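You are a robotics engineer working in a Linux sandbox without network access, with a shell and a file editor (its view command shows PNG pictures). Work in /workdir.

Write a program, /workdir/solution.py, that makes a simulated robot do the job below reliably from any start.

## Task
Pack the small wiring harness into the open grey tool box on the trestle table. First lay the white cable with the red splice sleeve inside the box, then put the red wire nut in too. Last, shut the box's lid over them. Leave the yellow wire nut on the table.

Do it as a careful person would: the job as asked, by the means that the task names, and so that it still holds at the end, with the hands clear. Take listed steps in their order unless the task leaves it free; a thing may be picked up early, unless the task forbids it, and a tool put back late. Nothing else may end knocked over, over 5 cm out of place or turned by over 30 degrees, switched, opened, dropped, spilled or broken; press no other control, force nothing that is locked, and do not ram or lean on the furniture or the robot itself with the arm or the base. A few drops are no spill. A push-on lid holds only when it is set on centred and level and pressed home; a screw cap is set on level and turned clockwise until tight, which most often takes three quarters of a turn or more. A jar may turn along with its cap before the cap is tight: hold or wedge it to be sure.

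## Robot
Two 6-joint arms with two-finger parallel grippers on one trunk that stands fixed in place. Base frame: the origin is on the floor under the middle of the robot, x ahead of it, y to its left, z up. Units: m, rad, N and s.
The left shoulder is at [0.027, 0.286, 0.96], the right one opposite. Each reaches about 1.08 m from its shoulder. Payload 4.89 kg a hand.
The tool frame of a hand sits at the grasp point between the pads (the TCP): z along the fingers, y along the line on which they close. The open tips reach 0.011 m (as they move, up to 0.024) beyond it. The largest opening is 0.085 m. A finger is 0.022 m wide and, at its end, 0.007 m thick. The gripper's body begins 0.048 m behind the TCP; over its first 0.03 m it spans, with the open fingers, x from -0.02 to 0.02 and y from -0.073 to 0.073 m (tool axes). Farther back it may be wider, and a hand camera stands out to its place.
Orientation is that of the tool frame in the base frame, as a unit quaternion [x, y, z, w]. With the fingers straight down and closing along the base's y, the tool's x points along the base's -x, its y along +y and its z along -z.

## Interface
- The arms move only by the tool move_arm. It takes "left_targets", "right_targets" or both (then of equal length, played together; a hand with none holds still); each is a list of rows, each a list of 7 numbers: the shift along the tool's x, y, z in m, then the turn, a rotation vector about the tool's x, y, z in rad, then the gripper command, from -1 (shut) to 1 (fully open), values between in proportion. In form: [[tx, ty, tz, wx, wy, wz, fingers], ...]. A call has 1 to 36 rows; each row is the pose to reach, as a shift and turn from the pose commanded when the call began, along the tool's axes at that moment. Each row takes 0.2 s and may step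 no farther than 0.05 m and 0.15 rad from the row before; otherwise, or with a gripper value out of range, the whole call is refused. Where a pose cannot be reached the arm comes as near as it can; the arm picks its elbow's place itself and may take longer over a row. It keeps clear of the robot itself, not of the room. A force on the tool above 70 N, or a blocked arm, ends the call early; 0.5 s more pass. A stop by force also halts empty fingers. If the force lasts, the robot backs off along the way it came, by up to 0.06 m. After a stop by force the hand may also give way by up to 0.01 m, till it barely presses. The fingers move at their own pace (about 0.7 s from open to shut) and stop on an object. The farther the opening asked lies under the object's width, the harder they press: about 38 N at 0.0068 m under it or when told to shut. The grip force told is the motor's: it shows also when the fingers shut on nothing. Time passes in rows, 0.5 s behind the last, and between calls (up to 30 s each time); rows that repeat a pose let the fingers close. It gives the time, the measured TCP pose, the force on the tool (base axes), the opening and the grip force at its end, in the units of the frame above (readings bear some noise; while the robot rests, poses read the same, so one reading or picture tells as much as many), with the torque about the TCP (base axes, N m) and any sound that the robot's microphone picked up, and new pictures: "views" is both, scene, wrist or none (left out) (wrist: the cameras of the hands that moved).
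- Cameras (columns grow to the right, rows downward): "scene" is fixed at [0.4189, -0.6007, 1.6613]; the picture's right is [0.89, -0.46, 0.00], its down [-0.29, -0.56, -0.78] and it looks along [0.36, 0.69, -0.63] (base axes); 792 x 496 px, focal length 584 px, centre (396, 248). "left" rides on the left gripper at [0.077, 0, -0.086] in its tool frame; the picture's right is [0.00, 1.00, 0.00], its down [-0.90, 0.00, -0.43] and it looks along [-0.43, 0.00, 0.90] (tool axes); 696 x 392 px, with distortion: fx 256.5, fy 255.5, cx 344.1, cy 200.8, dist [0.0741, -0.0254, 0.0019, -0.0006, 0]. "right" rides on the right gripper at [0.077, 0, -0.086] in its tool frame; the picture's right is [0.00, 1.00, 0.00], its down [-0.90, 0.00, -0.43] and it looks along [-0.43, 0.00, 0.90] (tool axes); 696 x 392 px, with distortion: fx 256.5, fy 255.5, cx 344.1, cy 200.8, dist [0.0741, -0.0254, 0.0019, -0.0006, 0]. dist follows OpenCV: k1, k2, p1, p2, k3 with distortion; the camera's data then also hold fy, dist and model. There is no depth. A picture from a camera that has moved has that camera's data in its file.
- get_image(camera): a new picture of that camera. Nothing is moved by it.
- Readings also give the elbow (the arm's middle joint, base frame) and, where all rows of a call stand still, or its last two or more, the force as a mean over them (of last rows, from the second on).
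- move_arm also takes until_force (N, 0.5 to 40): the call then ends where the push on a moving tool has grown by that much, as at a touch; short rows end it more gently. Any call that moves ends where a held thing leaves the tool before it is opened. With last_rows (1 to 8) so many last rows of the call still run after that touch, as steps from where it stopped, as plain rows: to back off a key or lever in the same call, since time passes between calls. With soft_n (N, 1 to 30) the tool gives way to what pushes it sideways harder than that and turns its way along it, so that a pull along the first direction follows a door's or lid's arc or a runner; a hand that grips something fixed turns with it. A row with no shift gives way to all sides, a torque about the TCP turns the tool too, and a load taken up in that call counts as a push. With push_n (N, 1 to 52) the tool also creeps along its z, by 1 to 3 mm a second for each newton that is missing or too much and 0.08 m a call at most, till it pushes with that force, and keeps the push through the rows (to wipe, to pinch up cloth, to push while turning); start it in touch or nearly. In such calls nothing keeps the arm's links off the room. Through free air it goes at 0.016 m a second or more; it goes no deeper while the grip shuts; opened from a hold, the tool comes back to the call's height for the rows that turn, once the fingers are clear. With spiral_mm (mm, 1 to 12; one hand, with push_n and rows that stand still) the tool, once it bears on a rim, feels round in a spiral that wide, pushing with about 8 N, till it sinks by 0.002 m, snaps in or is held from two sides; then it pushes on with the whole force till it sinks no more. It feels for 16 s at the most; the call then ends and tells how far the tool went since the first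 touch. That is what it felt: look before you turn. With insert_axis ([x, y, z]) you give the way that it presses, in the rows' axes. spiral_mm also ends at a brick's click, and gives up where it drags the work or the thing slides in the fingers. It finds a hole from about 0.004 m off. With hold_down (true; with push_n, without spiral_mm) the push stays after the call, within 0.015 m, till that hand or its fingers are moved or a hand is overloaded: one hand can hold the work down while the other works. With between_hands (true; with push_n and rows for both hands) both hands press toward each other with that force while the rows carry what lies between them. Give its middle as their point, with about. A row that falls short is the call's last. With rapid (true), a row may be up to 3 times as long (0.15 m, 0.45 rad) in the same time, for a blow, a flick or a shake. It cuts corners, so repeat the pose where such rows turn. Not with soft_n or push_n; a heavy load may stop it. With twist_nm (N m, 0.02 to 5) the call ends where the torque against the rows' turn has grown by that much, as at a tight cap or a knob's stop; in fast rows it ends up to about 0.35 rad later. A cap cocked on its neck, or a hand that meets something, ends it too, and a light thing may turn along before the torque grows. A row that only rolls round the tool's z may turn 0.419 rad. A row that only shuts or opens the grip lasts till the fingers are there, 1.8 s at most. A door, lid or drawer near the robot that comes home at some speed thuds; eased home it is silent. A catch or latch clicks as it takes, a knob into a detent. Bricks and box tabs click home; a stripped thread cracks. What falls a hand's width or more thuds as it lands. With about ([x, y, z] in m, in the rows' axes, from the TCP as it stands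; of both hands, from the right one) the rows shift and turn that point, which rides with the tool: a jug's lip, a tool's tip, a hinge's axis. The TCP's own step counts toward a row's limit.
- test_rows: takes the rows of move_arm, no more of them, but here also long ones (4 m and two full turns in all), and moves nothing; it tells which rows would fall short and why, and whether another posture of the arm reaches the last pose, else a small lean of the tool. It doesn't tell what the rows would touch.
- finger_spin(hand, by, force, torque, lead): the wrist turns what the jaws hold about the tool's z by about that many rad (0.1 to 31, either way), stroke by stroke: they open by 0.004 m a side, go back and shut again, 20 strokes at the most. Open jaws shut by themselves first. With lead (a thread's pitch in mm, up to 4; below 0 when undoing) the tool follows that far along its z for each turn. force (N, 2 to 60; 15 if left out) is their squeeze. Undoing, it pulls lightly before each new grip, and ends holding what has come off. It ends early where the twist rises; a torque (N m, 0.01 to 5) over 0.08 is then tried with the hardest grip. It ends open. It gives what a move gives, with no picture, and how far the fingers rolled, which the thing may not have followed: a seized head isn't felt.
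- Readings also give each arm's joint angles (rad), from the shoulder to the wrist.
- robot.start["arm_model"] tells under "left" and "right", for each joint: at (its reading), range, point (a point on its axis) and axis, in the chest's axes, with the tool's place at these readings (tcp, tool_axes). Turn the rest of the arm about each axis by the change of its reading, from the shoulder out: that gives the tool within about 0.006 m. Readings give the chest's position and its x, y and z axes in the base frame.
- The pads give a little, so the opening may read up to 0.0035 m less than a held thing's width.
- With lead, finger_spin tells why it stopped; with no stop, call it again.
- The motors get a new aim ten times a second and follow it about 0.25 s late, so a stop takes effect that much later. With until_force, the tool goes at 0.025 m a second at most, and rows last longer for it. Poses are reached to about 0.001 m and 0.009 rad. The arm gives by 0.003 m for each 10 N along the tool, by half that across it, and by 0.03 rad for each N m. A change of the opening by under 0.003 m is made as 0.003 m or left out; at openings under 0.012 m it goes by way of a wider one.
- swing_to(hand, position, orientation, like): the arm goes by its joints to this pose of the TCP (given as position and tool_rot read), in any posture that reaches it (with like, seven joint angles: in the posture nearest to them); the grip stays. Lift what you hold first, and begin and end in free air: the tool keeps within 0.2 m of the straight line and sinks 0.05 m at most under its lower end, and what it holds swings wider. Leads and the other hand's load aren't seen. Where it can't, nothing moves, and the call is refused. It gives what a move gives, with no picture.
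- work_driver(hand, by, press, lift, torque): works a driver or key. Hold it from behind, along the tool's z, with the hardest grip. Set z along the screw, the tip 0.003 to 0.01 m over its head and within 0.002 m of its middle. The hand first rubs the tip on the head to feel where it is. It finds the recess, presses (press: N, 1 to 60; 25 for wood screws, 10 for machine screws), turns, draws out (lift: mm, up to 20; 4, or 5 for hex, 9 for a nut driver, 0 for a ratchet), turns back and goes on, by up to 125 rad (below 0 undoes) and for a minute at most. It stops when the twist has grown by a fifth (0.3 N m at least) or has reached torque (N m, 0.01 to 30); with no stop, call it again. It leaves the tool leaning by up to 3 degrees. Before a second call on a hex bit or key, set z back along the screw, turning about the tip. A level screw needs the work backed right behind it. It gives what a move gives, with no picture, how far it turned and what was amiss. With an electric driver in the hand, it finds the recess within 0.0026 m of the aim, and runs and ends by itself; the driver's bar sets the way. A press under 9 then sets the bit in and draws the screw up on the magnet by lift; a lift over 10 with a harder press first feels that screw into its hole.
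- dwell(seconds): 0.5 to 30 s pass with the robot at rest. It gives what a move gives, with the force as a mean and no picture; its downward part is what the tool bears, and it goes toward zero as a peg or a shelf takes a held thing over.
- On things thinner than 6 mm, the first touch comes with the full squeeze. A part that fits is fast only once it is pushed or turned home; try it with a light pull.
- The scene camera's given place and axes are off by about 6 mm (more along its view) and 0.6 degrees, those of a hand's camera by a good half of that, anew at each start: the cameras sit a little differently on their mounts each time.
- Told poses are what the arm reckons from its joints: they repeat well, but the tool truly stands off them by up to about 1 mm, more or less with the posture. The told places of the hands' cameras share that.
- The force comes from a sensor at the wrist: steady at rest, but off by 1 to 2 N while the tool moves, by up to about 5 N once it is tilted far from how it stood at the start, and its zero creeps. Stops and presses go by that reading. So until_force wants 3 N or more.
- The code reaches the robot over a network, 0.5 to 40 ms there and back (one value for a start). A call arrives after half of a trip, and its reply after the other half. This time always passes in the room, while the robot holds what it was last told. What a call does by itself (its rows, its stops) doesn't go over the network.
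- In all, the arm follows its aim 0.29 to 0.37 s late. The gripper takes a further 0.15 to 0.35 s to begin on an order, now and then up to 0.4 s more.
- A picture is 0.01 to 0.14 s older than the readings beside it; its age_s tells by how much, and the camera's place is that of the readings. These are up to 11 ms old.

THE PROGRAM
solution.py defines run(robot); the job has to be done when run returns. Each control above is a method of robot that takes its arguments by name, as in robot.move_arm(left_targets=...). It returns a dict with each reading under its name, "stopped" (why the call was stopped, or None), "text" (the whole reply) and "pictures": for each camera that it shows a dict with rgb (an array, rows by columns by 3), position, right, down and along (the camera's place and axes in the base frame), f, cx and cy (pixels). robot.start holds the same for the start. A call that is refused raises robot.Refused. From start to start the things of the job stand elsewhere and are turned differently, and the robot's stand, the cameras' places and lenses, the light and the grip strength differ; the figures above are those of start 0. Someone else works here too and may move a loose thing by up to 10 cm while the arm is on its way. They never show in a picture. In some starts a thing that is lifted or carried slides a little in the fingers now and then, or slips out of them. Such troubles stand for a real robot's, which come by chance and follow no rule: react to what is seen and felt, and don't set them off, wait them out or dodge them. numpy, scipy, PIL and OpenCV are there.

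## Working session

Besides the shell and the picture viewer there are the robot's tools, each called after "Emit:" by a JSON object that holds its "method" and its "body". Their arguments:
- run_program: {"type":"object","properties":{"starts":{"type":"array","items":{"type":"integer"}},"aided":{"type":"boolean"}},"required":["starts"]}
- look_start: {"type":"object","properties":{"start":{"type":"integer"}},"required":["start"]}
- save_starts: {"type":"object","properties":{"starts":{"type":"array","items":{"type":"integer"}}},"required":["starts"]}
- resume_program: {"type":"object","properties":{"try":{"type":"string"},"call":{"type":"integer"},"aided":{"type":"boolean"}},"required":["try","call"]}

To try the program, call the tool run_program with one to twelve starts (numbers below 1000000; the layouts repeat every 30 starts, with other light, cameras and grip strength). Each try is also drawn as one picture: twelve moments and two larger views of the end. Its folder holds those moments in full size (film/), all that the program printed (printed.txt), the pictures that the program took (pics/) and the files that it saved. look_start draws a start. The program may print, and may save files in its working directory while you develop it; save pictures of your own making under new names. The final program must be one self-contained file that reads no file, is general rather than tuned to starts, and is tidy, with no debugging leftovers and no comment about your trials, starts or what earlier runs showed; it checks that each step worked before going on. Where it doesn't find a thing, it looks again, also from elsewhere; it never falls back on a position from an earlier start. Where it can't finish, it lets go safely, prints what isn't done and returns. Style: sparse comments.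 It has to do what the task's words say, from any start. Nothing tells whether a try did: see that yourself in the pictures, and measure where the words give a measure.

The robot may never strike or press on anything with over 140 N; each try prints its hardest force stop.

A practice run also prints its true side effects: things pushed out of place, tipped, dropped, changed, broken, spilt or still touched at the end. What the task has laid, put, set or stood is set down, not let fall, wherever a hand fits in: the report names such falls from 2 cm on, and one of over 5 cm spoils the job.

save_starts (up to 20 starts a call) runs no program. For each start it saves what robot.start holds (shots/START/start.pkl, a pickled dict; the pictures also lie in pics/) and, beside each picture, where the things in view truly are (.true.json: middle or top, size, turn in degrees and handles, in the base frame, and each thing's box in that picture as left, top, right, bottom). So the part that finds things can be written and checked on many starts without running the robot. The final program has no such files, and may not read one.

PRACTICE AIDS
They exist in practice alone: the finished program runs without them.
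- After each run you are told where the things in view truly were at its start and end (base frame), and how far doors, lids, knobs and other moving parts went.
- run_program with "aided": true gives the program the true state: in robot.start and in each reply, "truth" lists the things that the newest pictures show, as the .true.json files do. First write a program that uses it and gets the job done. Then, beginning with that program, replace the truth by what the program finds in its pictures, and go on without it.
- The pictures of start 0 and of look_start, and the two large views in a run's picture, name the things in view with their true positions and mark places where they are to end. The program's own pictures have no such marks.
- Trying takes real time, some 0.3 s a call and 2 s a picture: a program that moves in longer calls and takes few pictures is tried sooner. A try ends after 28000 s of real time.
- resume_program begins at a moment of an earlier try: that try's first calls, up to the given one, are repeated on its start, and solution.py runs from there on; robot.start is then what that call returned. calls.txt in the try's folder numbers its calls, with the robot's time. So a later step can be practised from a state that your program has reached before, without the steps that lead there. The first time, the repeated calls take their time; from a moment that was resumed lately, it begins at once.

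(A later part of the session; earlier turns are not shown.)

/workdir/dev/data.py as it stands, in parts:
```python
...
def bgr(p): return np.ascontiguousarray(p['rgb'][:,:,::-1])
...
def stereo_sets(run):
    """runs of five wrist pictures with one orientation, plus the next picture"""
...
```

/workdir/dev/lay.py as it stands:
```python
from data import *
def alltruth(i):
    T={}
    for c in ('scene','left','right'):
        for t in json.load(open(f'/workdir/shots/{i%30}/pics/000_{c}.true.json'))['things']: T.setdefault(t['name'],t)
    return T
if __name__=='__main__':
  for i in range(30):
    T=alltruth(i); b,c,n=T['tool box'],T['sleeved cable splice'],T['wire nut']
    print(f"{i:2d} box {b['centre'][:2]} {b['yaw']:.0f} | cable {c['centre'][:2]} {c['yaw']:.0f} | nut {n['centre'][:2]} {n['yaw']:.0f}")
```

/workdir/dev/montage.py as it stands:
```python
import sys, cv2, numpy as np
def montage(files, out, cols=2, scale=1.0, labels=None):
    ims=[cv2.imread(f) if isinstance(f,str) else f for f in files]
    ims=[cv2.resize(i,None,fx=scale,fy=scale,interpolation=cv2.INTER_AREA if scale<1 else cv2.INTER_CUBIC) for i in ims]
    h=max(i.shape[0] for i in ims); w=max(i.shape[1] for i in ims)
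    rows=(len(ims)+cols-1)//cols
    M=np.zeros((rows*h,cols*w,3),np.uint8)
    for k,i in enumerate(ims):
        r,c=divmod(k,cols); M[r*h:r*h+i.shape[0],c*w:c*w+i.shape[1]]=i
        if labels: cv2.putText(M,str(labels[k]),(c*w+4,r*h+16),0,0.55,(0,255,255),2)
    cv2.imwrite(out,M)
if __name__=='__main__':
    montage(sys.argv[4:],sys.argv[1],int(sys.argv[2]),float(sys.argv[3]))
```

```bash
cd /workdir; cat src/f_findbox.py src/g_findred.py
```

```text
def box_outline(spacing):
    """Points on the box's edges in its own frame, and the edges' directions there."""
    edges, on_lid = [], []
    for x, y, z in ((Box.LENGTH, Box.WIDTH, Box.HEIGHT), (Box.LENGTH - 0.003, Box.WIDTH - 0.003, 0.002)):
        edges += [((0.015 - x, s * y, z), (x - 0.015, s * y, z)) for s in (-1, 1)]
        edges += [((s * x, 0.015 - y, z), (s * x, y - 0.015, z)) for s in (-1, 1)]
    for x, r, d in ((Box.LENGTH + 0.001, Box.LID_REACH, 0), (Box.LENGTH - 0.003, Box.LID_REACH - 0.003, Box.LID_DEPTH - 0.003)):
        on_lid += [((0.02 - x, r, d), (x - 0.02, r, d))]
        on_lid += [((s * x, 0.02, d), (s * x, r - 0.02, d)) for s in (-1, 1)]
    edges += list(Box.HINGE + np.array(on_lid) @ Box.lid_axes(Box.OPEN).T)
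    points, directions = [], []
    for a, b in np.array(edges):
        count = int(np.linalg.norm(b - a) / spacing) + 1
        points.append(np.linspace(a, b, count))
        directions.append(np.tile(unit(b - a), (count, 1)))
    return np.concatenate(points), np.concatenate(directions)


def edge_support(view, points, directions, sigma):
    """From 0 to 1: how well the picture shows an edge along each direction at each point."""
    pixels = view.project(points)
    along = unit(view.project(points + 0.002 * directions) - pixels)
    maps = pixels.reshape(-1, pixels.shape[-2], 2).astype(np.float32)
    xx, xy, yy = np.moveaxis(cv2.remap(view.edges(sigma), maps, None, cv2.INTER_LINEAR).reshape(*pixels.shape[:-1], 3), -1, 0)
    c, s = along[..., 0], along[..., 1]
    lengthwise = np.sqrt(np.maximum(c * c * xx + 2 * c * s * xy + s * s * yy, 0))
    strength = np.maximum(np.sqrt(np.maximum(xx + yy - lengthwise ** 2, 0)) - 2 * lengthwise, 0)
    return strength / (strength + 0.04)


def box_score(views, box, poses, sigma):
    """Support for the visible edges of both the body and the lid, at several poses near the box's own."""
    points, directions = box_outline(0.01)
    parts = np.column_stack([points[:, 2] <= Box.HEIGHT, points[:, 2] > Box.HEIGHT])
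    turns = np.swapaxes(turn(np.outer(poses[:, 2], UP)), 1, 2)
    origins = np.column_stack([poses[:, :2], np.full(len(poses), TABLE)])[:, None]
    totals, counts = np.full((len(poses), 2), 1.0), 10.0
    for view in views:
        seen = view.sees(box.world(points)) & ~box.hides(box.world(points), view.eye)
        if seen.any():
            totals += edge_support(view, origins + points[seen] @ turns, directions[seen] @ turns, sigma) @ parts[seen]
            counts = counts + parts[seen].sum(0)
    return np.sqrt((totals / counts).prod(1))


def fit_box(views, box):
    """Move the box's outline onto the edges in the pictures; returns it with its score."""
    steps = np.column_stack(grid(*[(0, -1, 1)] * 3)) * [1, 1, 5]
    for size, sigma in ((0.008, 3.0), (0.004, 2.0), (0.002, 1.0), (0.0007, 1.0)):
        for _ in range(6):
            poses = box.pose + size * steps
            scores = box_score(views, box, poses, sigma)
            box = Box(*poses[scores.argmax()])
            if scores.argmax() == 0:
                break
    return box, float(scores.max())


def mean_fit(views, box):
    """Average the fits to single pictures, so that the cameras' errors cancel."""
    box = fit_box(views, box)[0]
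    points = box.world(box_outline(0.01)[0])
    poses, weights = [], []
    for view in views:
        own, score = fit_box([view], box)
        poses.append(own.pose if own.apart(box) < 0.025 else box.pose)
        weights.append(1 + (score * (view.sees(points) & ~box.hides(points, view.eye)).sum()) ** 2)
    return Box(*np.average(poses, 0, weights))


def search_box(views, middle=(0.8, 0), span=(0.48, 0.78), cell=0.01, pad=32):
    """Try the outline of the rim and the lid all over a region, then fit the best places."""
    xs, ys = (np.arange(m - s - pad * cell, m + s + pad * cell, cell) for m, s in zip(middle, span))
    points, directions = box_outline(0.02)
    points, directions = points[points[:, 2] > 0.05], directions[points[:, 2] > 0.05]
    levels = np.round(points[:, 2] / 0.005).astype(int)
    level_edge = np.abs(directions[:, 2]) < 0.1
    fine = np.stack(np.meshgrid(*[np.arange(2 * len(a)) * cell / 2 + a[0] - cell / 4 for a in (xs, ys)], indexing="ij"), -1)
    maps = {}
    for level, bearing in itertools.product(set(levels[level_edge]), range(18)):
        places = np.dstack([fine, np.full(fine.shape[:2], TABLE + 0.005 * level)])
        support = 0
        for view in views:
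            seen = edge_support(view, places, heading(np.radians(10 * bearing)), 2.0) * view.sees(places)
            support = support + seen.reshape(len(xs), 2, len(ys), 2).max((1, 3))
        maps[level, bearing] = support.astype(np.float32)
    yaws = np.radians(np.arange(0, 360, 3))
    scores = np.zeros((len(yaws), len(xs) - 2 * pad, len(ys) - 2 * pad), np.float32)
    for score, yaw in zip(scores, yaws):
        axes = turn([0, 0, yaw])
        for point, direction, level in zip(points[level_edge] @ axes.T, directions[level_edge] @ axes.T, levels[level_edge]):
            i, j = np.round(point[:2] / cell).astype(int) + pad
            bearing = round(np.degrees(np.arctan2(direction[1], direction[0])) / 10) % 18
            score += maps[level, bearing][i:i + score.shape[0], j:j + score.shape[1]]
    peaks = np.argwhere(scores == ndimage.maximum_filter(scores, 5, mode=("wrap", "nearest", "nearest")))
    peaks = peaks[np.argsort(-scores[tuple(peaks.T)])[:15]]
    fits = [fit_box(views, Box(xs[i + pad], ys[j + pad], yaws[k])) for k, i, j in peaks]
    return sorted(fits, key=lambda fit: -fit[1])


def redness(log):
    return log[..., 0] - log[..., 1] - 0.7 * np.abs(log[..., 1] - log[..., 2])


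def yellowness(log):
    return log[..., 1] - log[..., 2] - 0.2 - np.maximum(np.abs(log[..., 0] - log[..., 1] - 0.3) - 0.1, 0)


def red_near(view, points, reach):
    """Whether a picture shows red within some distance of each point."""
    offsets = np.column_stack(grid(*[np.linspace(-reach, reach, 5)] * 2)) @ view.axes[:2]
    return (redness(view.colours(points[:, None] + offsets)) > 0.38).any(1)


class Patch:
    """A connected patch of one colour in a picture."""

    def __init__(self, view, pixels, peak):
        self.view, self.pixels, self.peak = view, pixels, peak
        self.middle = pixels.mean(0)
        self.ray = view.ray(self.middle)

    def place(self, z):
        return self.view.at_height(self.middle, z)

    def area(self, z):
        """The area that it turns to the camera if it lies at this height."""
        return len(self.pixels) * self.view.scale(self.place(z)) ** 2 * (self.ray @ self.view.axes[2])

    def shape(self, z):
        """Its long axis, length and width on a level plane."""
        spreads, axes = np.linalg.eigh(np.cov(self.view.at_height(self.pixels, z)[:, :2].T))
        width, length = np.sqrt(12 * np.maximum(spreads, 0))
        return np.r_[axes[:, 1], 0], length, width

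    def alone(self, z, on_wood):
        """The share of its outline that borders on a plain ground."""
        reach = max(2.0, 0.004 / self.view.scale(self.place(z)))
        spokes = heading(np.linspace(0, 2 * np.pi, 24, endpoint=False))[:, :2]
        rim = self.pixels[(self.pixels @ spokes.T).argmax(0)]
        ring = self.view.index(rim + (reach + 1) * spokes)
        around, own = self.view.log[ring], np.median(self.view.log[self.view.index(self.pixels)], 0)
        wood = np.clip((around[:, 1] - own[1]) / 0.35, 0, 1) * (around[:, 0] > around[:, 2] + 0.03) if on_wood else 1
        return (self.view.clear[ring] * (redness(around) < 0.25) * wood).mean()

    def white_end(self, z):
        """How much whiter than its sides a line is that goes on from one of its ends."""
        axis = self.shape(z)[0]
        ways = heading(np.arctan2(axis[1], axis[0]) + np.radians(np.add.outer([0, 180], [-8, -4, 0, 4, 8]).ravel()))
        lines = self.place(z) + np.linspace(0.038, 0.078, 10)[:, None, None] * ways
        middle, left, right = (self.view.colours(lines + d * np.cross(UP, ways))[..., 2] for d in (0, 0.01, -0.01))
        return np.median(middle - np.maximum(left, right), 0).max()


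def patches(view, measure=redness):
    value = measure(view.log)
    labels, _ = ndimage.label(value > 0.38, np.ones((3, 3)))
    found = []
    for number, window in enumerate(ndimage.find_objects(labels), 1):
        inside = labels[window] == number
        if inside.sum() >= 5 and value[window][inside].max() > 0.52:
            pixels = (np.argwhere(inside) + [window[0].start, window[1].start])[:, ::-1].astype(float)
            patch = Patch(view, pixels, float(value[window][inside].max()))
            if patch.ray[2] < -0.25 and view.clear[view.index(patch.middle)]:
                found.append(patch)
    return found


def within(value, low, high, slack):
    """1 inside a range, fading to 0 at `slack` outside it."""
    return float(np.clip(1 - max(low - value, value - high, 0) / slack, 0, 1))


class Item:
    """A thing to pack. Its red mark shows `mark` above what it lies on; `gaps` are the openings that hold it."""

    mark, opening = 0.007, 0.036

    @classmethod
    def line(cls, centre, axis):
        return centre + np.arange(-cls.half_length, cls.half_length + 0.001, 0.01)[:, None] * axis

    @classmethod
    def fits(cls, gap):
        return cls.gaps[0] < gap < cls.gaps[1]


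class Cable(Item):
    name, half_length, gaps = "the cable", 0.08, (0.004, 0.02)

    @staticmethod
    def rate(patch, z, on_wood):
        _, length, width = patch.shape(z)
        return (within(length, 0.044, 0.056, 0.03) * within(width, 0.013, 0.023, 0.008)
                * within(patch.white_end(z), 0.28, 9, 0.2) * within(patch.peak, 0.8, 9, 0.4))


class Nut(Item):
    name, half_length, gaps = "the red wire nut", 0.0, (0.004, 0.03)

    @staticmethod
    def rate(patch, z, on_wood):
        """On its side it shows larger, like the end of a red handle: then it must lie quite free."""
        (_, length, width), area, alone = patch.shape(z), patch.area(z), patch.alone(z, on_wood)
        upright = within(area, 1.2e-4, 3.6e-4, 1.2e-4) * within(width, 0.008, 0.018, 0.005) * within(alone, 0.75, 1, 0.6)
        lying = within(area, 2.4e-4, 5.6e-4, 1.2e-4) * within(width, 0.008, 0.025, 0.005) * within(alone, 0.92, 1, 0.17)
        return max(upright, lying) * within(length, 0, 0.038, 0.012) * within(patch.peak, 0.8, 9, 0.4)


Sighting = namedtuple("Sighting", "rating place patch")


def sightings(item, view, box):
    """The patches of a picture that may be the item."""
    found = []
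    for patch in patches(view):
        inside = box.holds(patch.place(TABLE + 0.013))
        z = TABLE + item.mark + Box.FLOOR * inside
        rating = item.rate(patch, z, not inside)
        if rating > 0.05:
            found.append(Sighting(rating, patch.place(z), patch))
    return found


def best_near(item, view, box, point, reach):
    """The likeliest sighting whose line of sight passes near a point, or None."""
    def miss(sighting):
        return np.linalg.norm(np.cross(point - view.eye, sighting.patch.ray)) / reach

    near = [sighting for sighting in sightings(item, view, box) if sighting.rating > 0.2 and miss(sighting) < 1]
    return max(near, key=lambda sighting: sighting.rating / (1 + miss(sighting)), default=None)


def triangulate(marks, height=None):
    """The point that the patches show, the camera's shift on its mount, and the worst miss."""
    across = [np.eye(3) - np.outer(patch.ray, patch.ray) for patch in marks]
    rows = np.array([a @ np.hstack([np.eye(3), -patch.view.axes.T]) for a, patch in zip(across, marks)])
    sides = np.array([a @ patch.view.eye for a, patch in zip(across, marks)])
    trust = np.array([0, 0, 0.3 if height else 0, 0.15, 0.15, 0.15])
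    fit = np.linalg.lstsq(np.vstack([*rows, np.diag(trust)]), np.r_[sides.ravel(), trust * [0, 0, height or 0, 0, 0, 0]], rcond=None)[0]
    return fit[:3], fit[3:], np.linalg.norm(rows @ fit - sides, axis=1).max()


class Target:
    """An item as measured from close by, with the outlines of what stands around it."""

    def __init__(self, item, marks, box):
        self.item = item
        self.centre, self.mount, self.miss = triangulate(marks)
        self.ground = TABLE + Box.FLOOR * box.holds(self.centre)
        if abs(self.centre[2] - self.ground) < 0.024:
            self.centre, self.mount, _ = triangulate(marks, self.ground + item.mark)
        else:
            self.ground = self.centre[2] - item.mark
        self.axis = marks[0].shape(self.centre[2])[0]
        self.bearing = np.arctan2(self.axis[1], self.axis[0])
        self.standing = np.median([patch.area(self.centre[2]) for patch in marks]) < 3.4e-4
        self.height = 0.026 if self.standing else 0.015
        self.clutter = np.zeros((0, 3))

    def offset(self, points):
        """Level vectors from the item's middle line."""
        d = (points - self.centre) * [1, 1, 0]
        along = np.clip(d @ self.axis, -self.item.half_length, self.item.half_length)
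        return d - along[..., None] * self.axis

    def shows_in(self, view):
        """Whether the item's red is still where it was measured."""
        top = np.r_[self.centre[:2], self.ground + self.height - 0.006]
        along = np.array([-0.15, 0.15]) * self.item.half_length
        return red_near(view, top + np.outer(along, self.axis), 0.006).all()

    def survey(self, views):
        shift = self.mount @ views[0].axes
        points = relief(views, self.centre)
        red, points = red_near(views[0], points, 0.004), points + shift
        heights = points[:, 2] - self.ground
        own = (np.linalg.norm(self.offset(points), axis=1) < 0.012 + 0.006 * red) & (heights < self.height + 0.004)
        points = points[~own & (heights > 0.008)]
        long = spatial.cKDTree(points[:, :2]).query_ball_point(points[:, :2], 0.018, return_length=True) >= 24
        edges = points[long | (points[:, 2] > self.ground + 0.016)]
        edges[:, 2] = np.maximum(edges[:, 2], self.ground + 0.035)
        # Seen from the item, what lies just beyond an edge is taken to be solid too.
        tops = [edges + depth * unit(self.offset(edges)) for depth in (0, 0.006, 0.012)]
        for patch in patches(views[0], yellowness):
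            if 0.4e-4 < patch.area(self.centre[2]) < 5e-4:
                rim = patch.place(TABLE + 0.012) + shift + 0.018 * heading(np.linspace(0, 2 * np.pi, 24))
                tops.append(rim + 0.02 * UP)
        self.clutter = np.concatenate(tops)
```

```bash
cd /workdir; ls dev shots | head -100; cat dev/trace.py dev/hook3.py dev/t_hold.py dev/ed.py dev/brief.py dev/show.py
```

```text
dev:
base.py
brief.py
collect.py
data.py
e1.py
ed.py
fake.py
hook.py
hook2.py
hook3.py
kin.py
lay.py
montage.py
rep.py
sets.py
show.py
t1.py
t_all.py
t_box.py
t_box2.py
t_box3.py
t_box4.py
t_breadth.py
t_ends.py
t_env.py
t_feat.py
t_feat2.py
t_fp.py
t_grasp.py
t_hand.py
t_hard.py
t_hold.py
t_lying.py
t_mc.py
t_moved.py
t_near.py
t_old.py
t_plan.py
t_plan2.py
t_rake.py
t_rate.py
t_rate2.py
t_red.py
t_rel2.py
t_relief.py
t_ring.py
t_ring2.py
t_seat.py
t_tri.py
t_wall.py
t_wire.py
t_yel.py
tab.py
trace.py

shots:
0
1
10
11
12
13
14
15
16
17
18
19
2
20
21
22
23
24
25
26
27
28
29
3
30
31
32
33
34
35
36
37
38
39
4
5
6
7
8
9


# ---- development tracing (not part of the final program) ----
import time as _time, pickle as _pickle
np.set_printoptions(precision=4, suppress=True, linewidth=200)
_S = {'truth': {}, 'depth': 0, 'robot': None, 't': 0}
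def _note(reply):
    _S['t'] = reply.get('t', _S['t'])
    first = {}
    for t in reply.get('truth', []) or []: first.setdefault(t['name'], t)
    _S['truth'].update(first)
_LOG = open('log.txt', 'w')
def _log(*a): print(f"[{_S['t']:6.1f}]", '  ' * _S['depth'], *a, flush=True, file=_LOG)
class _Spy:
    def __init__(s, r): s.r, s.start, s.Refused = r, r.start, r.Refused; _note(r.start)
    def __getattr__(s, n):
        def call(**k):
            reply = getattr(s.r, n)(**k); _note(reply)
            if n == 'move_arm':
                side = 'left' if 'left_targets' in k else 'right'
                extra = {a: b for a, b in k.items() if 'targets' not in a and a != 'views'}
                short = [l for l in reply['text'].splitlines() if 'short' in l or 'reach' in l]
                if reply['stopped'] or short or 'push_n' in extra: _log('.', side, extra, np.array(reply[side + '_position']), 'F', np.round(reply[side + '_wrist_force'], 1), 'gap', reply[side + '_finger_gap'], str(reply['stopped'])[:90], short)
            for l in reply['text'].splitlines():
                if l.startswith('heard'): _log('!!', l)
            return reply
        return call
def _wrap(cls, name, show):
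    f = getattr(cls, name)
    def g(*a, **k):
        _S['depth'] += 1; t0 = _time.process_time()
        try: r = f(*a, **k)
        finally: _S['depth'] -= 1
        _log(name, f'({_time.process_time() - t0:.1f}s)', show(r, *a, **k)); return r
    setattr(cls, name, g)
def _true(item): return _S['truth'].get('wire nut' if item is Nut else 'sleeved cable splice')
def _boxerr(box):
    b = _S['truth'].get('tool box'); s = f'{box.pose[:2]} {np.degrees(box.pose[2]):.1f}'
    return s + (f" err {(box.pose[:2] - b['centre'][:2]) * 1000} {(np.degrees(box.pose[2]) - b['yaw'] + 180) % 360 - 180:.1f}" if b else '')
def _meas(r, job, item, arm, vp, first):
    if not r: return f'{item.name} at {first.place} rating {first.rating:.2f}: none'
    t, tr = r, _true(item)
    return f"{item.name} {t.centre} r {first.rating:.2f} yaw {np.degrees(np.arctan2(t.axis[1], t.axis[0])):.0f} ground {t.ground:.3f} miss {t.miss * 1000:.1f} pts {len(t.clutter)}" + (f" ERR {((t.centre - tr['centre']) * 1000).round(1)}" if tr else '')
def _lean(R): return f'z {R[:, 2].round(2)} y {R[:, 1].round(2)}'
_wrap(Job, 'find_box', lambda r, j: _boxerr(j.plan.box))
_wrap(Job, 'box_moved', lambda r, j, v: f'{r} ' + _boxerr(j.plan.box))
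_wrap(Job, 'measure', _meas)
_wrap(Job, 'look_at', lambda r, j, place, used, higher: f'{place} {higher} {r[0] and r[0].name} {len(r[1])}')
_wrap(Target, 'shows_in', lambda r, *a: r)
_wrap(Planner, 'handling', lambda r, pl, arm, *a: arm.name + (f' {r.grasp[0]} {_lean(r.grasp[1])} cost {r.cost * 1000:.1f}' if r else ' none'))
_wrap(Job, 'pick', lambda r, j, t, h, w: f'{r} {h.arm.name} gap {h.arm.gap}')
_wrap(Job, 'set_down', lambda r, j, arm, item, seat: f'{r} local {j.plan.box.local(seat.p)} {_lean(seat.R)} cost {seat.cost * 1000:.1f}')
_wrap(Job, 'pack', lambda r, j, item: f'{item.name} {j.plan.box.local(j.packed[-1 if item is Nut else -9])}')
_wrap(Job, 'lid_height', lambda r, *a: r and round(r, 4))
Job.lid_height = staticmethod(Job.lid_height)
_wrap(Planner, 'lid_sweeps', lambda r, pl, arm: f'{arm.name} {len(r)} ' + (f'cost {r[0][0]:.4f} {pl.box.local(r[0][1][-1][0])} {_lean(r[0][1][0][1])}' if r else ''))
_wrap(Job, 'rake', lambda r, j, t: f'{r}')
_wrap(Planner, 'rakes', lambda r, pl, arm, t: f'{arm.name} {len(r)} ' + (f'{r[0][0]} {r[0][1]} {_lean(r[0][2])}' if r else ''))
_wrap(Job, 'shut_lid', lambda r, *a: '')
_grip = Arm.grip
def _g(s, o):
    r = _grip(s, o); _log('grip', o, '->', s.gap, s.p); return r
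Arm.grip = _g
_go = Job.go
def _goo(s, arm, goals, hand):
    r = _go(s, arm, goals, hand)
    if r is None: _log('go FAILED', arm.name, len(goals), arm.p, goals[0][0] if goals else '')
    return r
Job.go = _goo
_run = run
def run(robot): _run(_Spy(robot)); _log('cpu', round(_time.process_time(), 1))

# ---- dev hook: drop the nut somewhere along the carry ----
_rng = np.random.default_rng()
_left = [2]
_place = Job.place
def _drop(job, target, hold, relay):
    arm, item, box = hold.arm, target.item, job.plan.box
    if item is Nut and _left[0]:
        _left[0] -= 1
        for _ in range(20):
            u = _rng.uniform(-0.3, 0.9).clip(0, 1) if hasattr(_rng.uniform(), 'clip') else max(_rng.uniform(-0.3, 0.9), 0)
            goal = (arm.p + u * (np.r_[box.origin[:2], arm.p[2]] - arm.p), arm.R)
            if job.plan.clearance(arm, *goal, hold.hand) > 0.0 and job.go(arm, [goal], hold.hand): break
            if not item.fits(arm.gap): break
        at = arm.p.round(2)
        arm.grip(0.03); arm.grip(0); job.held = None
        job.robot.get_image(camera='scene'); job.robot.get_image(camera=arm.name)
        t = _true(item)
        _log(f"HOOK{at[:2]}->{np.round(t['centre'], 3)}")
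        return None
    return _place(job, target, hold, relay)
Job.place = _drop
from data import *
import re,time,os
np.set_printoptions(precision=3,suppress=True,linewidth=220)
old=lib(*sorted(glob.glob('/workdir/src_v2/*.py'))); new=lib()
def targets(g,run):
    l=[l for l in open(f'/workdir/runs/{run}/log.txt') if 'find_box' in l][0]
    m=re.search(r'\) \[(.*?)\] (\S+)',l); box=g['Box'](*map(float,m.group(1).split()),np.radians(float(m.group(2))))
    for S in stereo_sets(run):
        V=[mkview(g,c,p) for n,c,p in S]
        for item in (g['Nut'],):
            s=sorted(g['sightings'](item,V[0],box),key=lambda s:np.linalg.norm(s.patch.middle-[344,180]))
            if not s or np.linalg.norm(s[0].patch.middle-[344,180])>70: continue
            M=list(filter(None,[g['best_near'](item,v,box,s[0].place,0.025) for v in V]))
            if len(M)<4: continue
            t=g['Target'](item,[m.patch for m in M],box)
            if t.miss>0.004 or abs(t.ground-0.775)>0.01: continue
            t.survey(V[:5]); yield S[0][0],box,t
if __name__=='__main__':
  for run in sys.argv[1:]:
    class Rb: start=pickle.load(open(f'/workdir/shots/{int(run.split("start")[1])%30}/start.pkl','rb'))
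    for k,(n,box,t) in enumerate(targets(new,run)):
        if k>2: break
        out=f'{run} {n} {t.centre[:2]} {"S" if t.standing else "L"}'
        for g in (old,new):
            pl=g['Planner'](); pl.box=box; t0=time.time(); hs=[]
            for name in ('left','right'):
                if all(h.cost>0.025 for h in hs): hs+=filter(None,[pl.handling(g['Arm'](Rb,name),t,(box.floor(),np.zeros((0,3))))])
            if not hs: out+=' | none'; continue
            h=min(hs,key=lambda h:h.cost); p,R=h.grasp; w=(np.r_[t.centre[:2],t.ground+min(t.height/2,.01)]-p)@R
            room=pl.room(h.arm,p[None],R[None],g['hand_balls'](0.036),t.clutter)[0]
            out+=f' | {h.arm.name[0]} c{h.cost*1000:.0f} p{np.degrees(np.arcsin(R[2,0])):.0f} t{np.degrees(np.arcsin(R[2,1])):.0f} x{w[0]*1000:.0f} d{24-w[2]*1000:.1f} room{room*1000:.0f} {time.time()-t0:.1f}s'
        print(out,flush=True)
S={}
def edit(p): S['p']=p; S['s']=open(p).read()
def save(): open(S['p'],'w').write(S['s'])
def rep(a,b):
    assert S['s'].count(a)==1,(S['s'].count(a),a)
    S['s']=S['s'].replace(a,b); save()
def span(a,b,new):
    s=S['s']; i=s.index(a); j=s.index(b,i) if b else len(s); S['s']=s[:i]+new+s[j:]; save()
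import sys,glob,re
for run in sys.argv[1:]:
  for d in sorted(glob.glob(f'/workdir/runs/{run}_start*'),key=lambda d:int(d.split('start')[-1])):
    out=[]; looks=0
    for l in open(glob.glob(d+'/**/log.txt',recursive=True)[0]):
        l=re.sub(r' +',' ',l.rstrip()); t=l[1:l.index(']')].strip().split('.')[0]; nums=lambda s:np_(s)
        m=re.search
        if 'find_box' in l: out.append('box'+(str([round(float(x)) for x in m(r'err \[(.*?)\]',l).group(1).split()]) if 'err' in l else ''))
        elif 'look_at' in l: out.append('l' if 'None' in l else 'H' if '0.17 ' in l.split(']')[2] else 'L')
        elif ' measure ' in l: out.append('m-none' if 'ground' not in l else ('C' if 'cable' in l else 'N')+(m(r'ground (\S+)',l).group(1) if 'ground 0.775' not in l else ''))
        elif 'handling' in l: out.append(l.split(') ')[1][0]+('-' if 'none' in l else m(r'cost (\d+)',l).group(1)))
        elif 'left the tool' in l: out.append(f'SLIP@{t}z'+m(r'\] ?F',l).string.split('] F')[0].split()[-1][:4])
        elif 'shows_in' in l and 'False' in l: out.append(f'GONE@{t}')
        elif 'thud' in l: out.append('thud')
        elif 'click' in l: out.append('click')
        elif 'heard' in l: out.append(l[l.index('heard'):])
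        elif ' . ' in l and 'until_force' in l and "3.0" not in l.split('}')[0]:
            gap=float(m(r'gap (\S+)',l).group(1)); f=m(r"': (\d+)",l).group(1)
            if gap>0.03 or gap<0.002 or f!='4': out.append(f'TOUCH{f}@{t}')
        elif ' . ' in l and 'push_n' not in l and 'until_force' not in l: out.append('STOP '+l[-80:])
        elif 'push_n' in l and '15.0}' not in l and '3.0}' not in l: out.append('press+')
        elif 'grip 0 ->' in l: out.append('g'+str(round(1000*float(m(r'-> (\S+)',l).group(1)))))
        elif 'set_down' in l: out.append('set' if 'True' in l else 'NOSET')
        elif 'box_moved' in l and 'True' in l: out.append('BOXMOVED')
        elif 'go FAILED' in l: out.append('nogo')
        elif ' pack ' in l: out.append('|')
        elif ' rake ' in l: out.append('RAKE' if 'True' in l else 'norake')
        elif 'shut_lid' in l: out.append('shut')
        elif 'HOOK' in l: out.append(l[l.index('HOOK'):])
    print(d.split('/')[-1],' '.join(out),open(d+'/printed.txt').read().strip()[:200] if glob.glob(d+'/printed.txt') else '')
from data import *
run=sys.argv[1]; P={n:p for n,c,p in pics(run)}
if len(sys.argv)==2: print([(n,c[0]) for n,c,p in pics(run)]); print([S[0][0] for S in stereo_sets(run)]); sys.exit()
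ims=[]
for k in map(int,sys.argv[2:]):
    im=cv2.resize(bgr(P[k]),(696,392)); im=cv2.convertScaleAbs(im,alpha=min(2.5,120/np.median(im))); cv2.putText(im,str(k),(5,20),0,0.7,(0,255,0),2); ims.append(im)
if len(ims)%2: ims.append(0*im)
cv2.imwrite('/workdir/view/a.png',np.vstack([np.hstack(ims[i:i+2]) for i in range(0,len(ims),2)]))
```

```bash
cd /workdir; cat dev/data.py dev/t_all.py; ls runs | tail -40; python3 dev/brief.py 027
```

```text
import pickle,glob,json,numpy as np,cv2,sys
sys.path.insert(0,'/workdir/dev')
from montage import montage
STARTS=[60, 62, 63, 67, 69, 71, 73, 76, 80, 85, 87, 89]
def load(i): return pickle.load(open(glob.glob(f'/workdir/runs/006_start{i}/**/data.pkl',recursive=True)[0],'rb'))
def truth(i):
    T={}
    for t in json.load(open(f'/workdir/shots/{i%30}/pics/000_scene.true.json'))['things']: T.setdefault(t['name'],t)
    return T
def bgr(p): return np.ascontiguousarray(p['rgb'][:,:,::-1])
def lib(*parts):
    g={}
    for f in parts or sorted(glob.glob('/workdir/src/*.py')): exec(compile(open(f).read(),f,'exec'),g)
    return g
class FakeArm:
    def __init__(s,p,gap=0.085):
        ax=np.array([p['right'],p['down'],p['along']]); a=np.arcsin(0.43)
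        Rc=np.array([[0,1,0],[-np.cos(a),0,-np.sin(a)],[-np.sin(a),0,np.cos(a)]])
        s.R=ax.T@Rc; s.p=np.array(p['position'])-s.R@[0.077,0,-0.086]; s.gap=gap
def mkview(g,c,p,gap=0.085): return g['View'](p,None if c=='scene' else FakeArm(p,gap))
def topview(g,v,centre,radius=0.17,cell=0.0008,z=0.775):
    n=int(2*radius/cell); im=g['warp'](v.rgb*(0.5+0.5*v.clear[...,None]).astype(np.float32),v.plane(np.array([centre[0]-radius,centre[1]-radius,z]),[cell,0,0],[0,cell,0]),(n,n))
    return np.ascontiguousarray(np.clip(im*110/np.median(im[im>0]),0,255).astype(np.uint8)[:,:,::-1])
def drawpts(im,P,centre,radius=0.17,cell=0.0008):
    col=cv2.applyColorMap(np.clip((P[:,2]-0.775)/0.1*255,0,255).astype(np.uint8)[:,None],cv2.COLORMAP_JET)[:,0]
    for q,c in zip(P,col): cv2.circle(im,(int((q[0]-centre[0]+radius)/cell),int((q[1]-centre[1]+radius)/cell)),1,tuple(map(int,c)),-1)
def pics(run):
    out=[]
    for f in sorted(glob.glob(f'/workdir/runs/{run}/pics/*.png'),key=lambda f:(int(f.split('/')[-1].split('_')[0]),f)):
        p=json.load(open(f[:-4]+'.json')); p['rgb']=cv2.imread(f)[:,:,::-1]; n,c=f.split('/')[-1][:-4].split('_'); out.append((int(n),c,p))
    return out
def stereo_sets(run):
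    """runs of five wrist pictures with one orientation, plus the next picture"""
    P=[q for q in pics(run) if q[1]!='scene']; S=[]; i=0
    while i+4<len(P):
        e=[np.array(q[2]['position']) for q in P[i:i+5]]
        if np.abs(np.array(e[1:])-e[0]-[[.04,0,0],[0,.04,0],[-.04,0,0],[0,-.04,0]]).max()<0.006: S.append(P[i:i+6]); i+=5
        else: i+=1
    return S
from data import *
from lay import alltruth
np.set_printoptions(precision=3,suppress=True,linewidth=220)
old=lib(*sorted(glob.glob('/workdir/src_v2/*.py'))); new=lib()
class T: pass
for i in map(int,sys.argv[1:]):
    class Rb: start=pickle.load(open(f'/workdir/shots/{i}/start.pkl','rb'))
    tr=alltruth(i); b=tr['tool box']; out=f'{i:2d}'
    for g in (old,new):
        pl=g['Planner'](); pl.box=box=g['Box'](*b['centre'][:2],np.radians(b['yaw'])); arms=[g['Arm'](Rb,n) for n in ('left','right')]
        out+=' || lid '+'/'.join(str(len(pl.lid_sweeps(a))) for a in arms)
        for item,name in ((g['Cable'],'sleeved cable splice'),(g['Nut'],'wire nut')):
            t=T(); t.item=item; t.centre=np.r_[tr[name]['centre'][:2],0.782]; t.bearing=np.radians(tr[name]['yaw']); t.axis=g['heading'](t.bearing); t.ground=.775; t.clutter=np.zeros((0,3))
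            t.standing=item is g['Nut']; t.height=0.026 if t.standing else 0.015
            hs=[]
            for a in arms:
                if all(h.cost>0.025 for h in hs): hs+=filter(None,[pl.handling(a,t,(box.floor(),np.zeros((0,3))))])
            h=min(hs,key=lambda h:h.cost) if hs else None
            out+=f' {name[:4]} vp{len(pl.viewpoints(arms[0],t.centre,g["hand_balls"](0.085)))} '+(f'{h.arm.name[0]}{h.cost*1000:.0f}' if h else 'NONE')
    print(out,flush=True)
019_start157
020_start153
020_start157
021_start180
021_start190
021_start200
021_start201
021_start205
021_start209
022_start180
022_start191
022_start197
022_start198
022_start203
022_start206
023_start182
023_start188
023_start193
023_start194
023_start207
023_start210
024_start181
024_start183
024_start184
024_start185
024_start186
024_start240
025_start189
025_start192
025_start201
025_start204
025_start210
026_start201
026_start210
027_start187
027_start195
027_start196
027_start199
027_start202
027_start208
027_start187 box[-3, 2] L C l2 g12 set | L N l10 g23 thud g0 HOOK[0.94 0.23]->[0.968 0.407 0.788] L L H L N0.812 l- r- l- r- norake L N0.819 l55 r- TOUCH4@218 L m-none L L L L L N0.828 l66 r- SLIP@313z0.85 g0 L N0.814 l- r- l- r- norake L m-none L L H H H H H H H H H H L L H H H H L L l L L N0.819 l80 r- norake TOUCH4@512 L N0.812 l- r- l- r- norake L N0.812 l- r- l- r- norake L N0.813 l- r- l- r- norake L N0.813 l83 r- norake TOUCH6@626 L N0.810 l- r- l- r- norake L N0.813 l- r- l- r- norake L N0.813 l104 r- norake TOUCH6@713 L N0.811 l- r- l- r- norake Not done: put the red wire nut in, shut the lid (the red wire nut could not be picked up)
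027_start195 box[4, -2] L C l2 g12 set | L N l17 GONE@129 L N l18 g16 thud g0 HOOK[0.92 0.11]->[0.911 0.072 0.782] L L N l15 g29 thud g0 HOOK[0.88 0.09]->[0.759 0.038 0.782] L L N l16 g30 set | click shut 
027_start196 box[0, -2] L C l1 g12 set | L N l19 g16 thud g0 HOOK[ 0.73 -0.05]->[0.9 0.205 0.788] L L N0.779 l21 RAKE L L N0.779 l12 g17 thud g0 HOOK[0.69 0. ]->[ 0.761 -0.019 0.786] L L N0.779 l33 r33 RAKE L L N0.779 l16 g27 set | click shut 
027_start199 box[0, -3] L C l12 g12 set | L N l18 g16 thud g0 HOOK[0.78 0.11]->[ 0.813 -0.009 0.782] L L N l- r- l- r- norake L N l- r- l- r- norake L N l- r- l- r- norake L N l- r- l- r- norake L N l- r- l- r- norake L N l- r- l- r- norake L N l- r- l- r- norake L N l- r- l- r- norake L N l- r- l- r- norake L N l- r- l- r- norake L N l- r- l- r- norake L N l- r- l- r- norake L N l- r- l- r- norake Not done: put the red wire nut in, shut the lid (the red wire nut could not be picked up)
027_start202 box[-1, 1] L C l2 g12 set | L N l11 g23 thud g0 HOOK[0.94 0.18]->[0.9 0.155 0.788] L L N l- r- l- r- norake L N l- r- l- r- norake L N l- r- l- r- norake L N l- r- l- r- norake L N l- r- l- r- norake L N l- r- l- r- norake L N l- r- l- r- norake L N l- r- l- r- norake L N l- r- l- r- norake L N l- r- l- r- norake L N l- r- l- r- norake L N l- r- l- r- norake L N l- r- l- r- norake Not done: put the red wire nut in, shut the lid (the red wire nut could not be picked up)
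027_start208 box[2, 1] L C l12 g12 set | L N l28 r- g2 L N l60 r- g24 SLIP@185z0.97 nogo g0 HOOK[ 0.74 -0.05]->[1.021 0.289 0.782] L L H H L H L N l28 r- g29 thud g0 HOOK[0.75 0. ]->[0.654 0.029 0.786] L L N0.779 l29 r- TOUCH6@290 TOUCH8@292 RAKE L N0.779 l23 norake g27 set | click shut 
```

```bash
cd /workdir; python3 dev/show.py 027_start199 84 89; cp view/a.png view/b.png; python3 dev/show.py 027_start202 87 92; python3 - <<'E'
import cv2,numpy as np
cv2.imwrite('/workdir/view/c.png',np.vstack([cv2.imread('/workdir/view/b.png'),cv2.imread('/workdir/view/a.png')]))
E
python3 dev/show.py 027_start199 | tail -1; python3 dev/show.py 027_start202 | tail -1;  python3 dev/show.py 027_start208 | tail -1;  python3 dev/show.py 027_start187 | tail -1
```

```text
[16, 52, 84, 98, 112, 126, 140, 153, 167, 180, 193, 206, 219, 232, 245]
[16, 53, 87, 102, 117, 131, 146, 160, 175, 189, 203, 217, 231, 245, 259]
[16, 53, 79, 121, 151, 171]
[16, 52, 90, 106, 129, 157, 181, 196, 261, 279, 292, 305, 318, 335, 347, 360, 377]Traceback (most recent call last):
  File "/workdir/dev/show.py", line 6, in <module>
    im=cv2.resize(bgr(P[k]),(696,392)); im=cv2.convertScaleAbs(im,alpha=min(2.5,120/np.median(im))); cv2.putText(im,str(k),(5,20),0,0.7,(0,255,0),2); ims.append(im)
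                      ~^^^
KeyError: 92
```

```bash
cd /workdir; cat > dev/ss.py <<'E'
from data import *
ims=[]
for a in sys.argv[1:]:
    run,k=a.split(':'); S=[S for S in stereo_sets(run) if S[0][0]==int(k)][0]
    for n,c,p in (S[0],S[-1]):
        im=cv2.resize(bgr(p),(696,392)); im=cv2.convertScaleAbs(im,alpha=min(2.5,120/np.median(im))); cv2.putText(im,f'{run} {n}',(5,20),0,0.6,(0,255,0),2); ims.append(im)
cv2.imwrite('/workdir/view/a.png',np.vstack([np.hstack(ims[i:i+2]) for i in range(0,len(ims),2)]))
E
python3 dev/ss.py 027_start199:84 027_start202:87 027_start208:52
```

```text
Traceback (most recent call last):
  File "/workdir/dev/ss.py", line 4, in <module>
    run,k=a.split(':'); S=[S for S in stereo_sets(run) if S[0][0]==int(k)][0]
                          ~~~~~~~~~~~~~~~~~~~~~~~~~~~~~~~~~~~~~~~~~~~~~~~~^^^
IndexError: list index out of range
```

View /workdir/view/a.png

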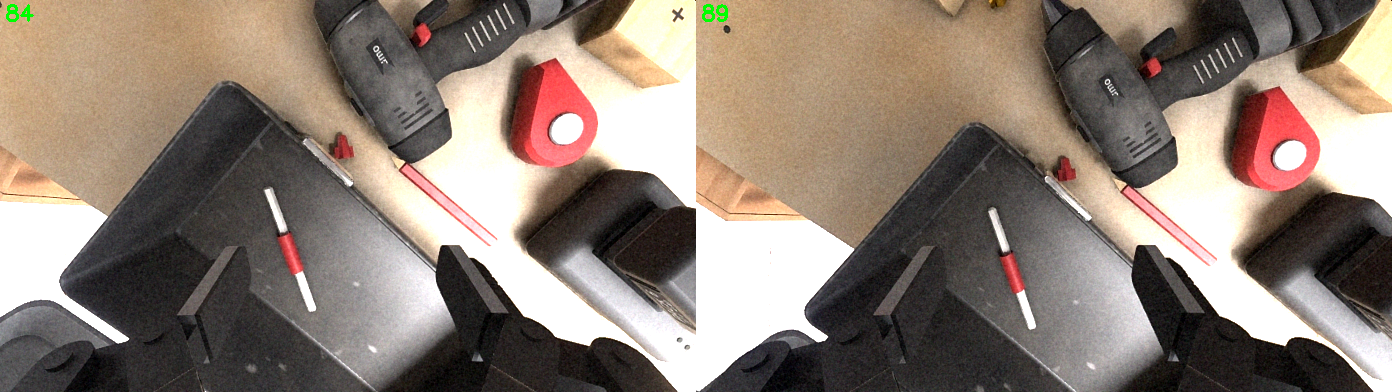

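```bash
cd /workdir; python3 dev/show.py 027_start202 | head -1 | cut -c1-900; python3 dev/show.py 027_start202 | tail -1; python3 dev/show.py 027_start208 | tail -1; python3 dev/show.py 027_start199 | tail -1; grep -n "measure" runs/027_start202/log.txt | head -4;  grep -n "measure" runs/027_start208/log.txt | head -6
```

```text
[(0, 'l'), (0, 'r'), (0, 's'), (2, 'l'), (5, 'r'), (8, 'l'), (11, 'r'), (12, 's'), (16, 'l'), (18, 'l'), (21, 'l'), (23, 'l'), (25, 'l'), (28, 'l'), (33, 'l'), (36, 'l'), (42, 'l'), (43, 's'), (50, 'l'), (53, 'l'), (55, 'l'), (57, 'l'), (59, 'l'), (62, 'l'), (66, 'l'), (70, 'l'), (74, 'l'), (81, 's'), (82, 'l'), (84, 'l'), (87, 'l'), (89, 'l'), (91, 'l'), (93, 'l'), (95, 'l'), (99, 'l'), (102, 'l'), (104, 'l'), (106, 'l'), (108, 'l'), (110, 'l'), (114, 'l'), (117, 'l'), (119, 'l'), (121, 'l'), (123, 'l'), (125, 'l'), (129, 'l'), (131, 'l'), (134, 'l'), (136, 'l'), (138, 'l'), (140, 'l'), (144, 'l'), (146, 'l'), (148, 'l'), (150, 'l'), (152, 'l'), (154, 'l'), (158, 'l'), (160, 'l'), (162, 'l'), (164, 'l'), (167, 'l'), (169, 'l'), (172, 'l'), (175, 'l'), (177, 'l'), (179, 'l'), (181, 'l'), (183, 'l'), (187, 'l'), (189, 'l'), (191, 'l'), (193, 'l'), (195, 'l'), (197, 'l'), (201, 'l'), (203,
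[16, 53, 87, 102, 117, 131, 146, 160, 175, 189, 203, 217, 231, 245, 259]
[16, 53, 79, 121, 151, 171]
[16, 52, 84, 98, 112, 126, 140, 153, 167, 180, 193, 206, 219, 232, 245]
3:[  51.8]    measure (1.6s) the cable [0.6416 0.3143 0.7815] r 1.00 yaw -157 ground 0.775 miss 0.6 pts 249 ERR [0.6 0.3 1.5]
14:[ 121.1]    measure (1.9s) the red wire nut [0.965 0.167 0.781] r 1.00 yaw 83 ground 0.775 miss 0.4 pts 6201 ERR [ 1.  1. -7.]
26:[ 174.3]    measure (1.5s) the red wire nut [1.0954 0.1278 0.782 ] r 1.00 yaw 150 ground 0.775 miss 0.3 pts 9576 ERR [ 5.4 -1.2 -0. ]
35:[ 196.0]    measure (1.6s) the red wire nut [1.0934 0.1297 0.7817] r 0.74 yaw 139 ground 0.775 miss 1.3 pts 7602 ERR [ 3.4  0.7 -0.3]
3:[  51.5]    measure (1.6s) the cable [0.724  0.2966 0.7816] r 1.00 yaw 169 ground 0.775 miss 0.6 pts 708 ERR [1.  1.6 1.6]
14:[ 113.6]    measure (1.2s) the red wire nut [0.9468 0.1317 0.7812] r 1.00 yaw 132 ground 0.775 miss 0.4 pts 4845 ERR [ 1.8  1.7 -6.8]
23:[ 160.2]    measure (1.6s) the red wire nut [0.9363 0.1284 0.7822] r 1.00 yaw -167 ground 0.775 miss 0.8 pts 4062 ERR [ 5.3  1.4 -5.8]
42:[ 222.4]    measure (1.2s) the red wire nut [1.0219 0.2928 0.7812] r 1.00 yaw 84 ground 0.775 miss 0.5 pts 3798 ERR [ 0.9  3.8 -0.8]
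55:[ 272.3]    measure (1.4s) the red wire nut [0.6566 0.031  0.7853] r 1.00 yaw -171 ground 0.779 miss 0.6 pts 2142 ERR [ 2.6  2.  -0.7]
63:[ 310.2]    measure (1.6s) the red wire nut [0.6697 0.0201 0.7855] r 1.00 yaw -176 ground 0.779 miss 0.3 pts 1764 ERR [ 3.7  2.1 -0.5]
```

```bash
cd /workdir; python3 dev/ss.py 027_start202:87 027_start208:53 027_start208:79
```

```text
(no output)
```

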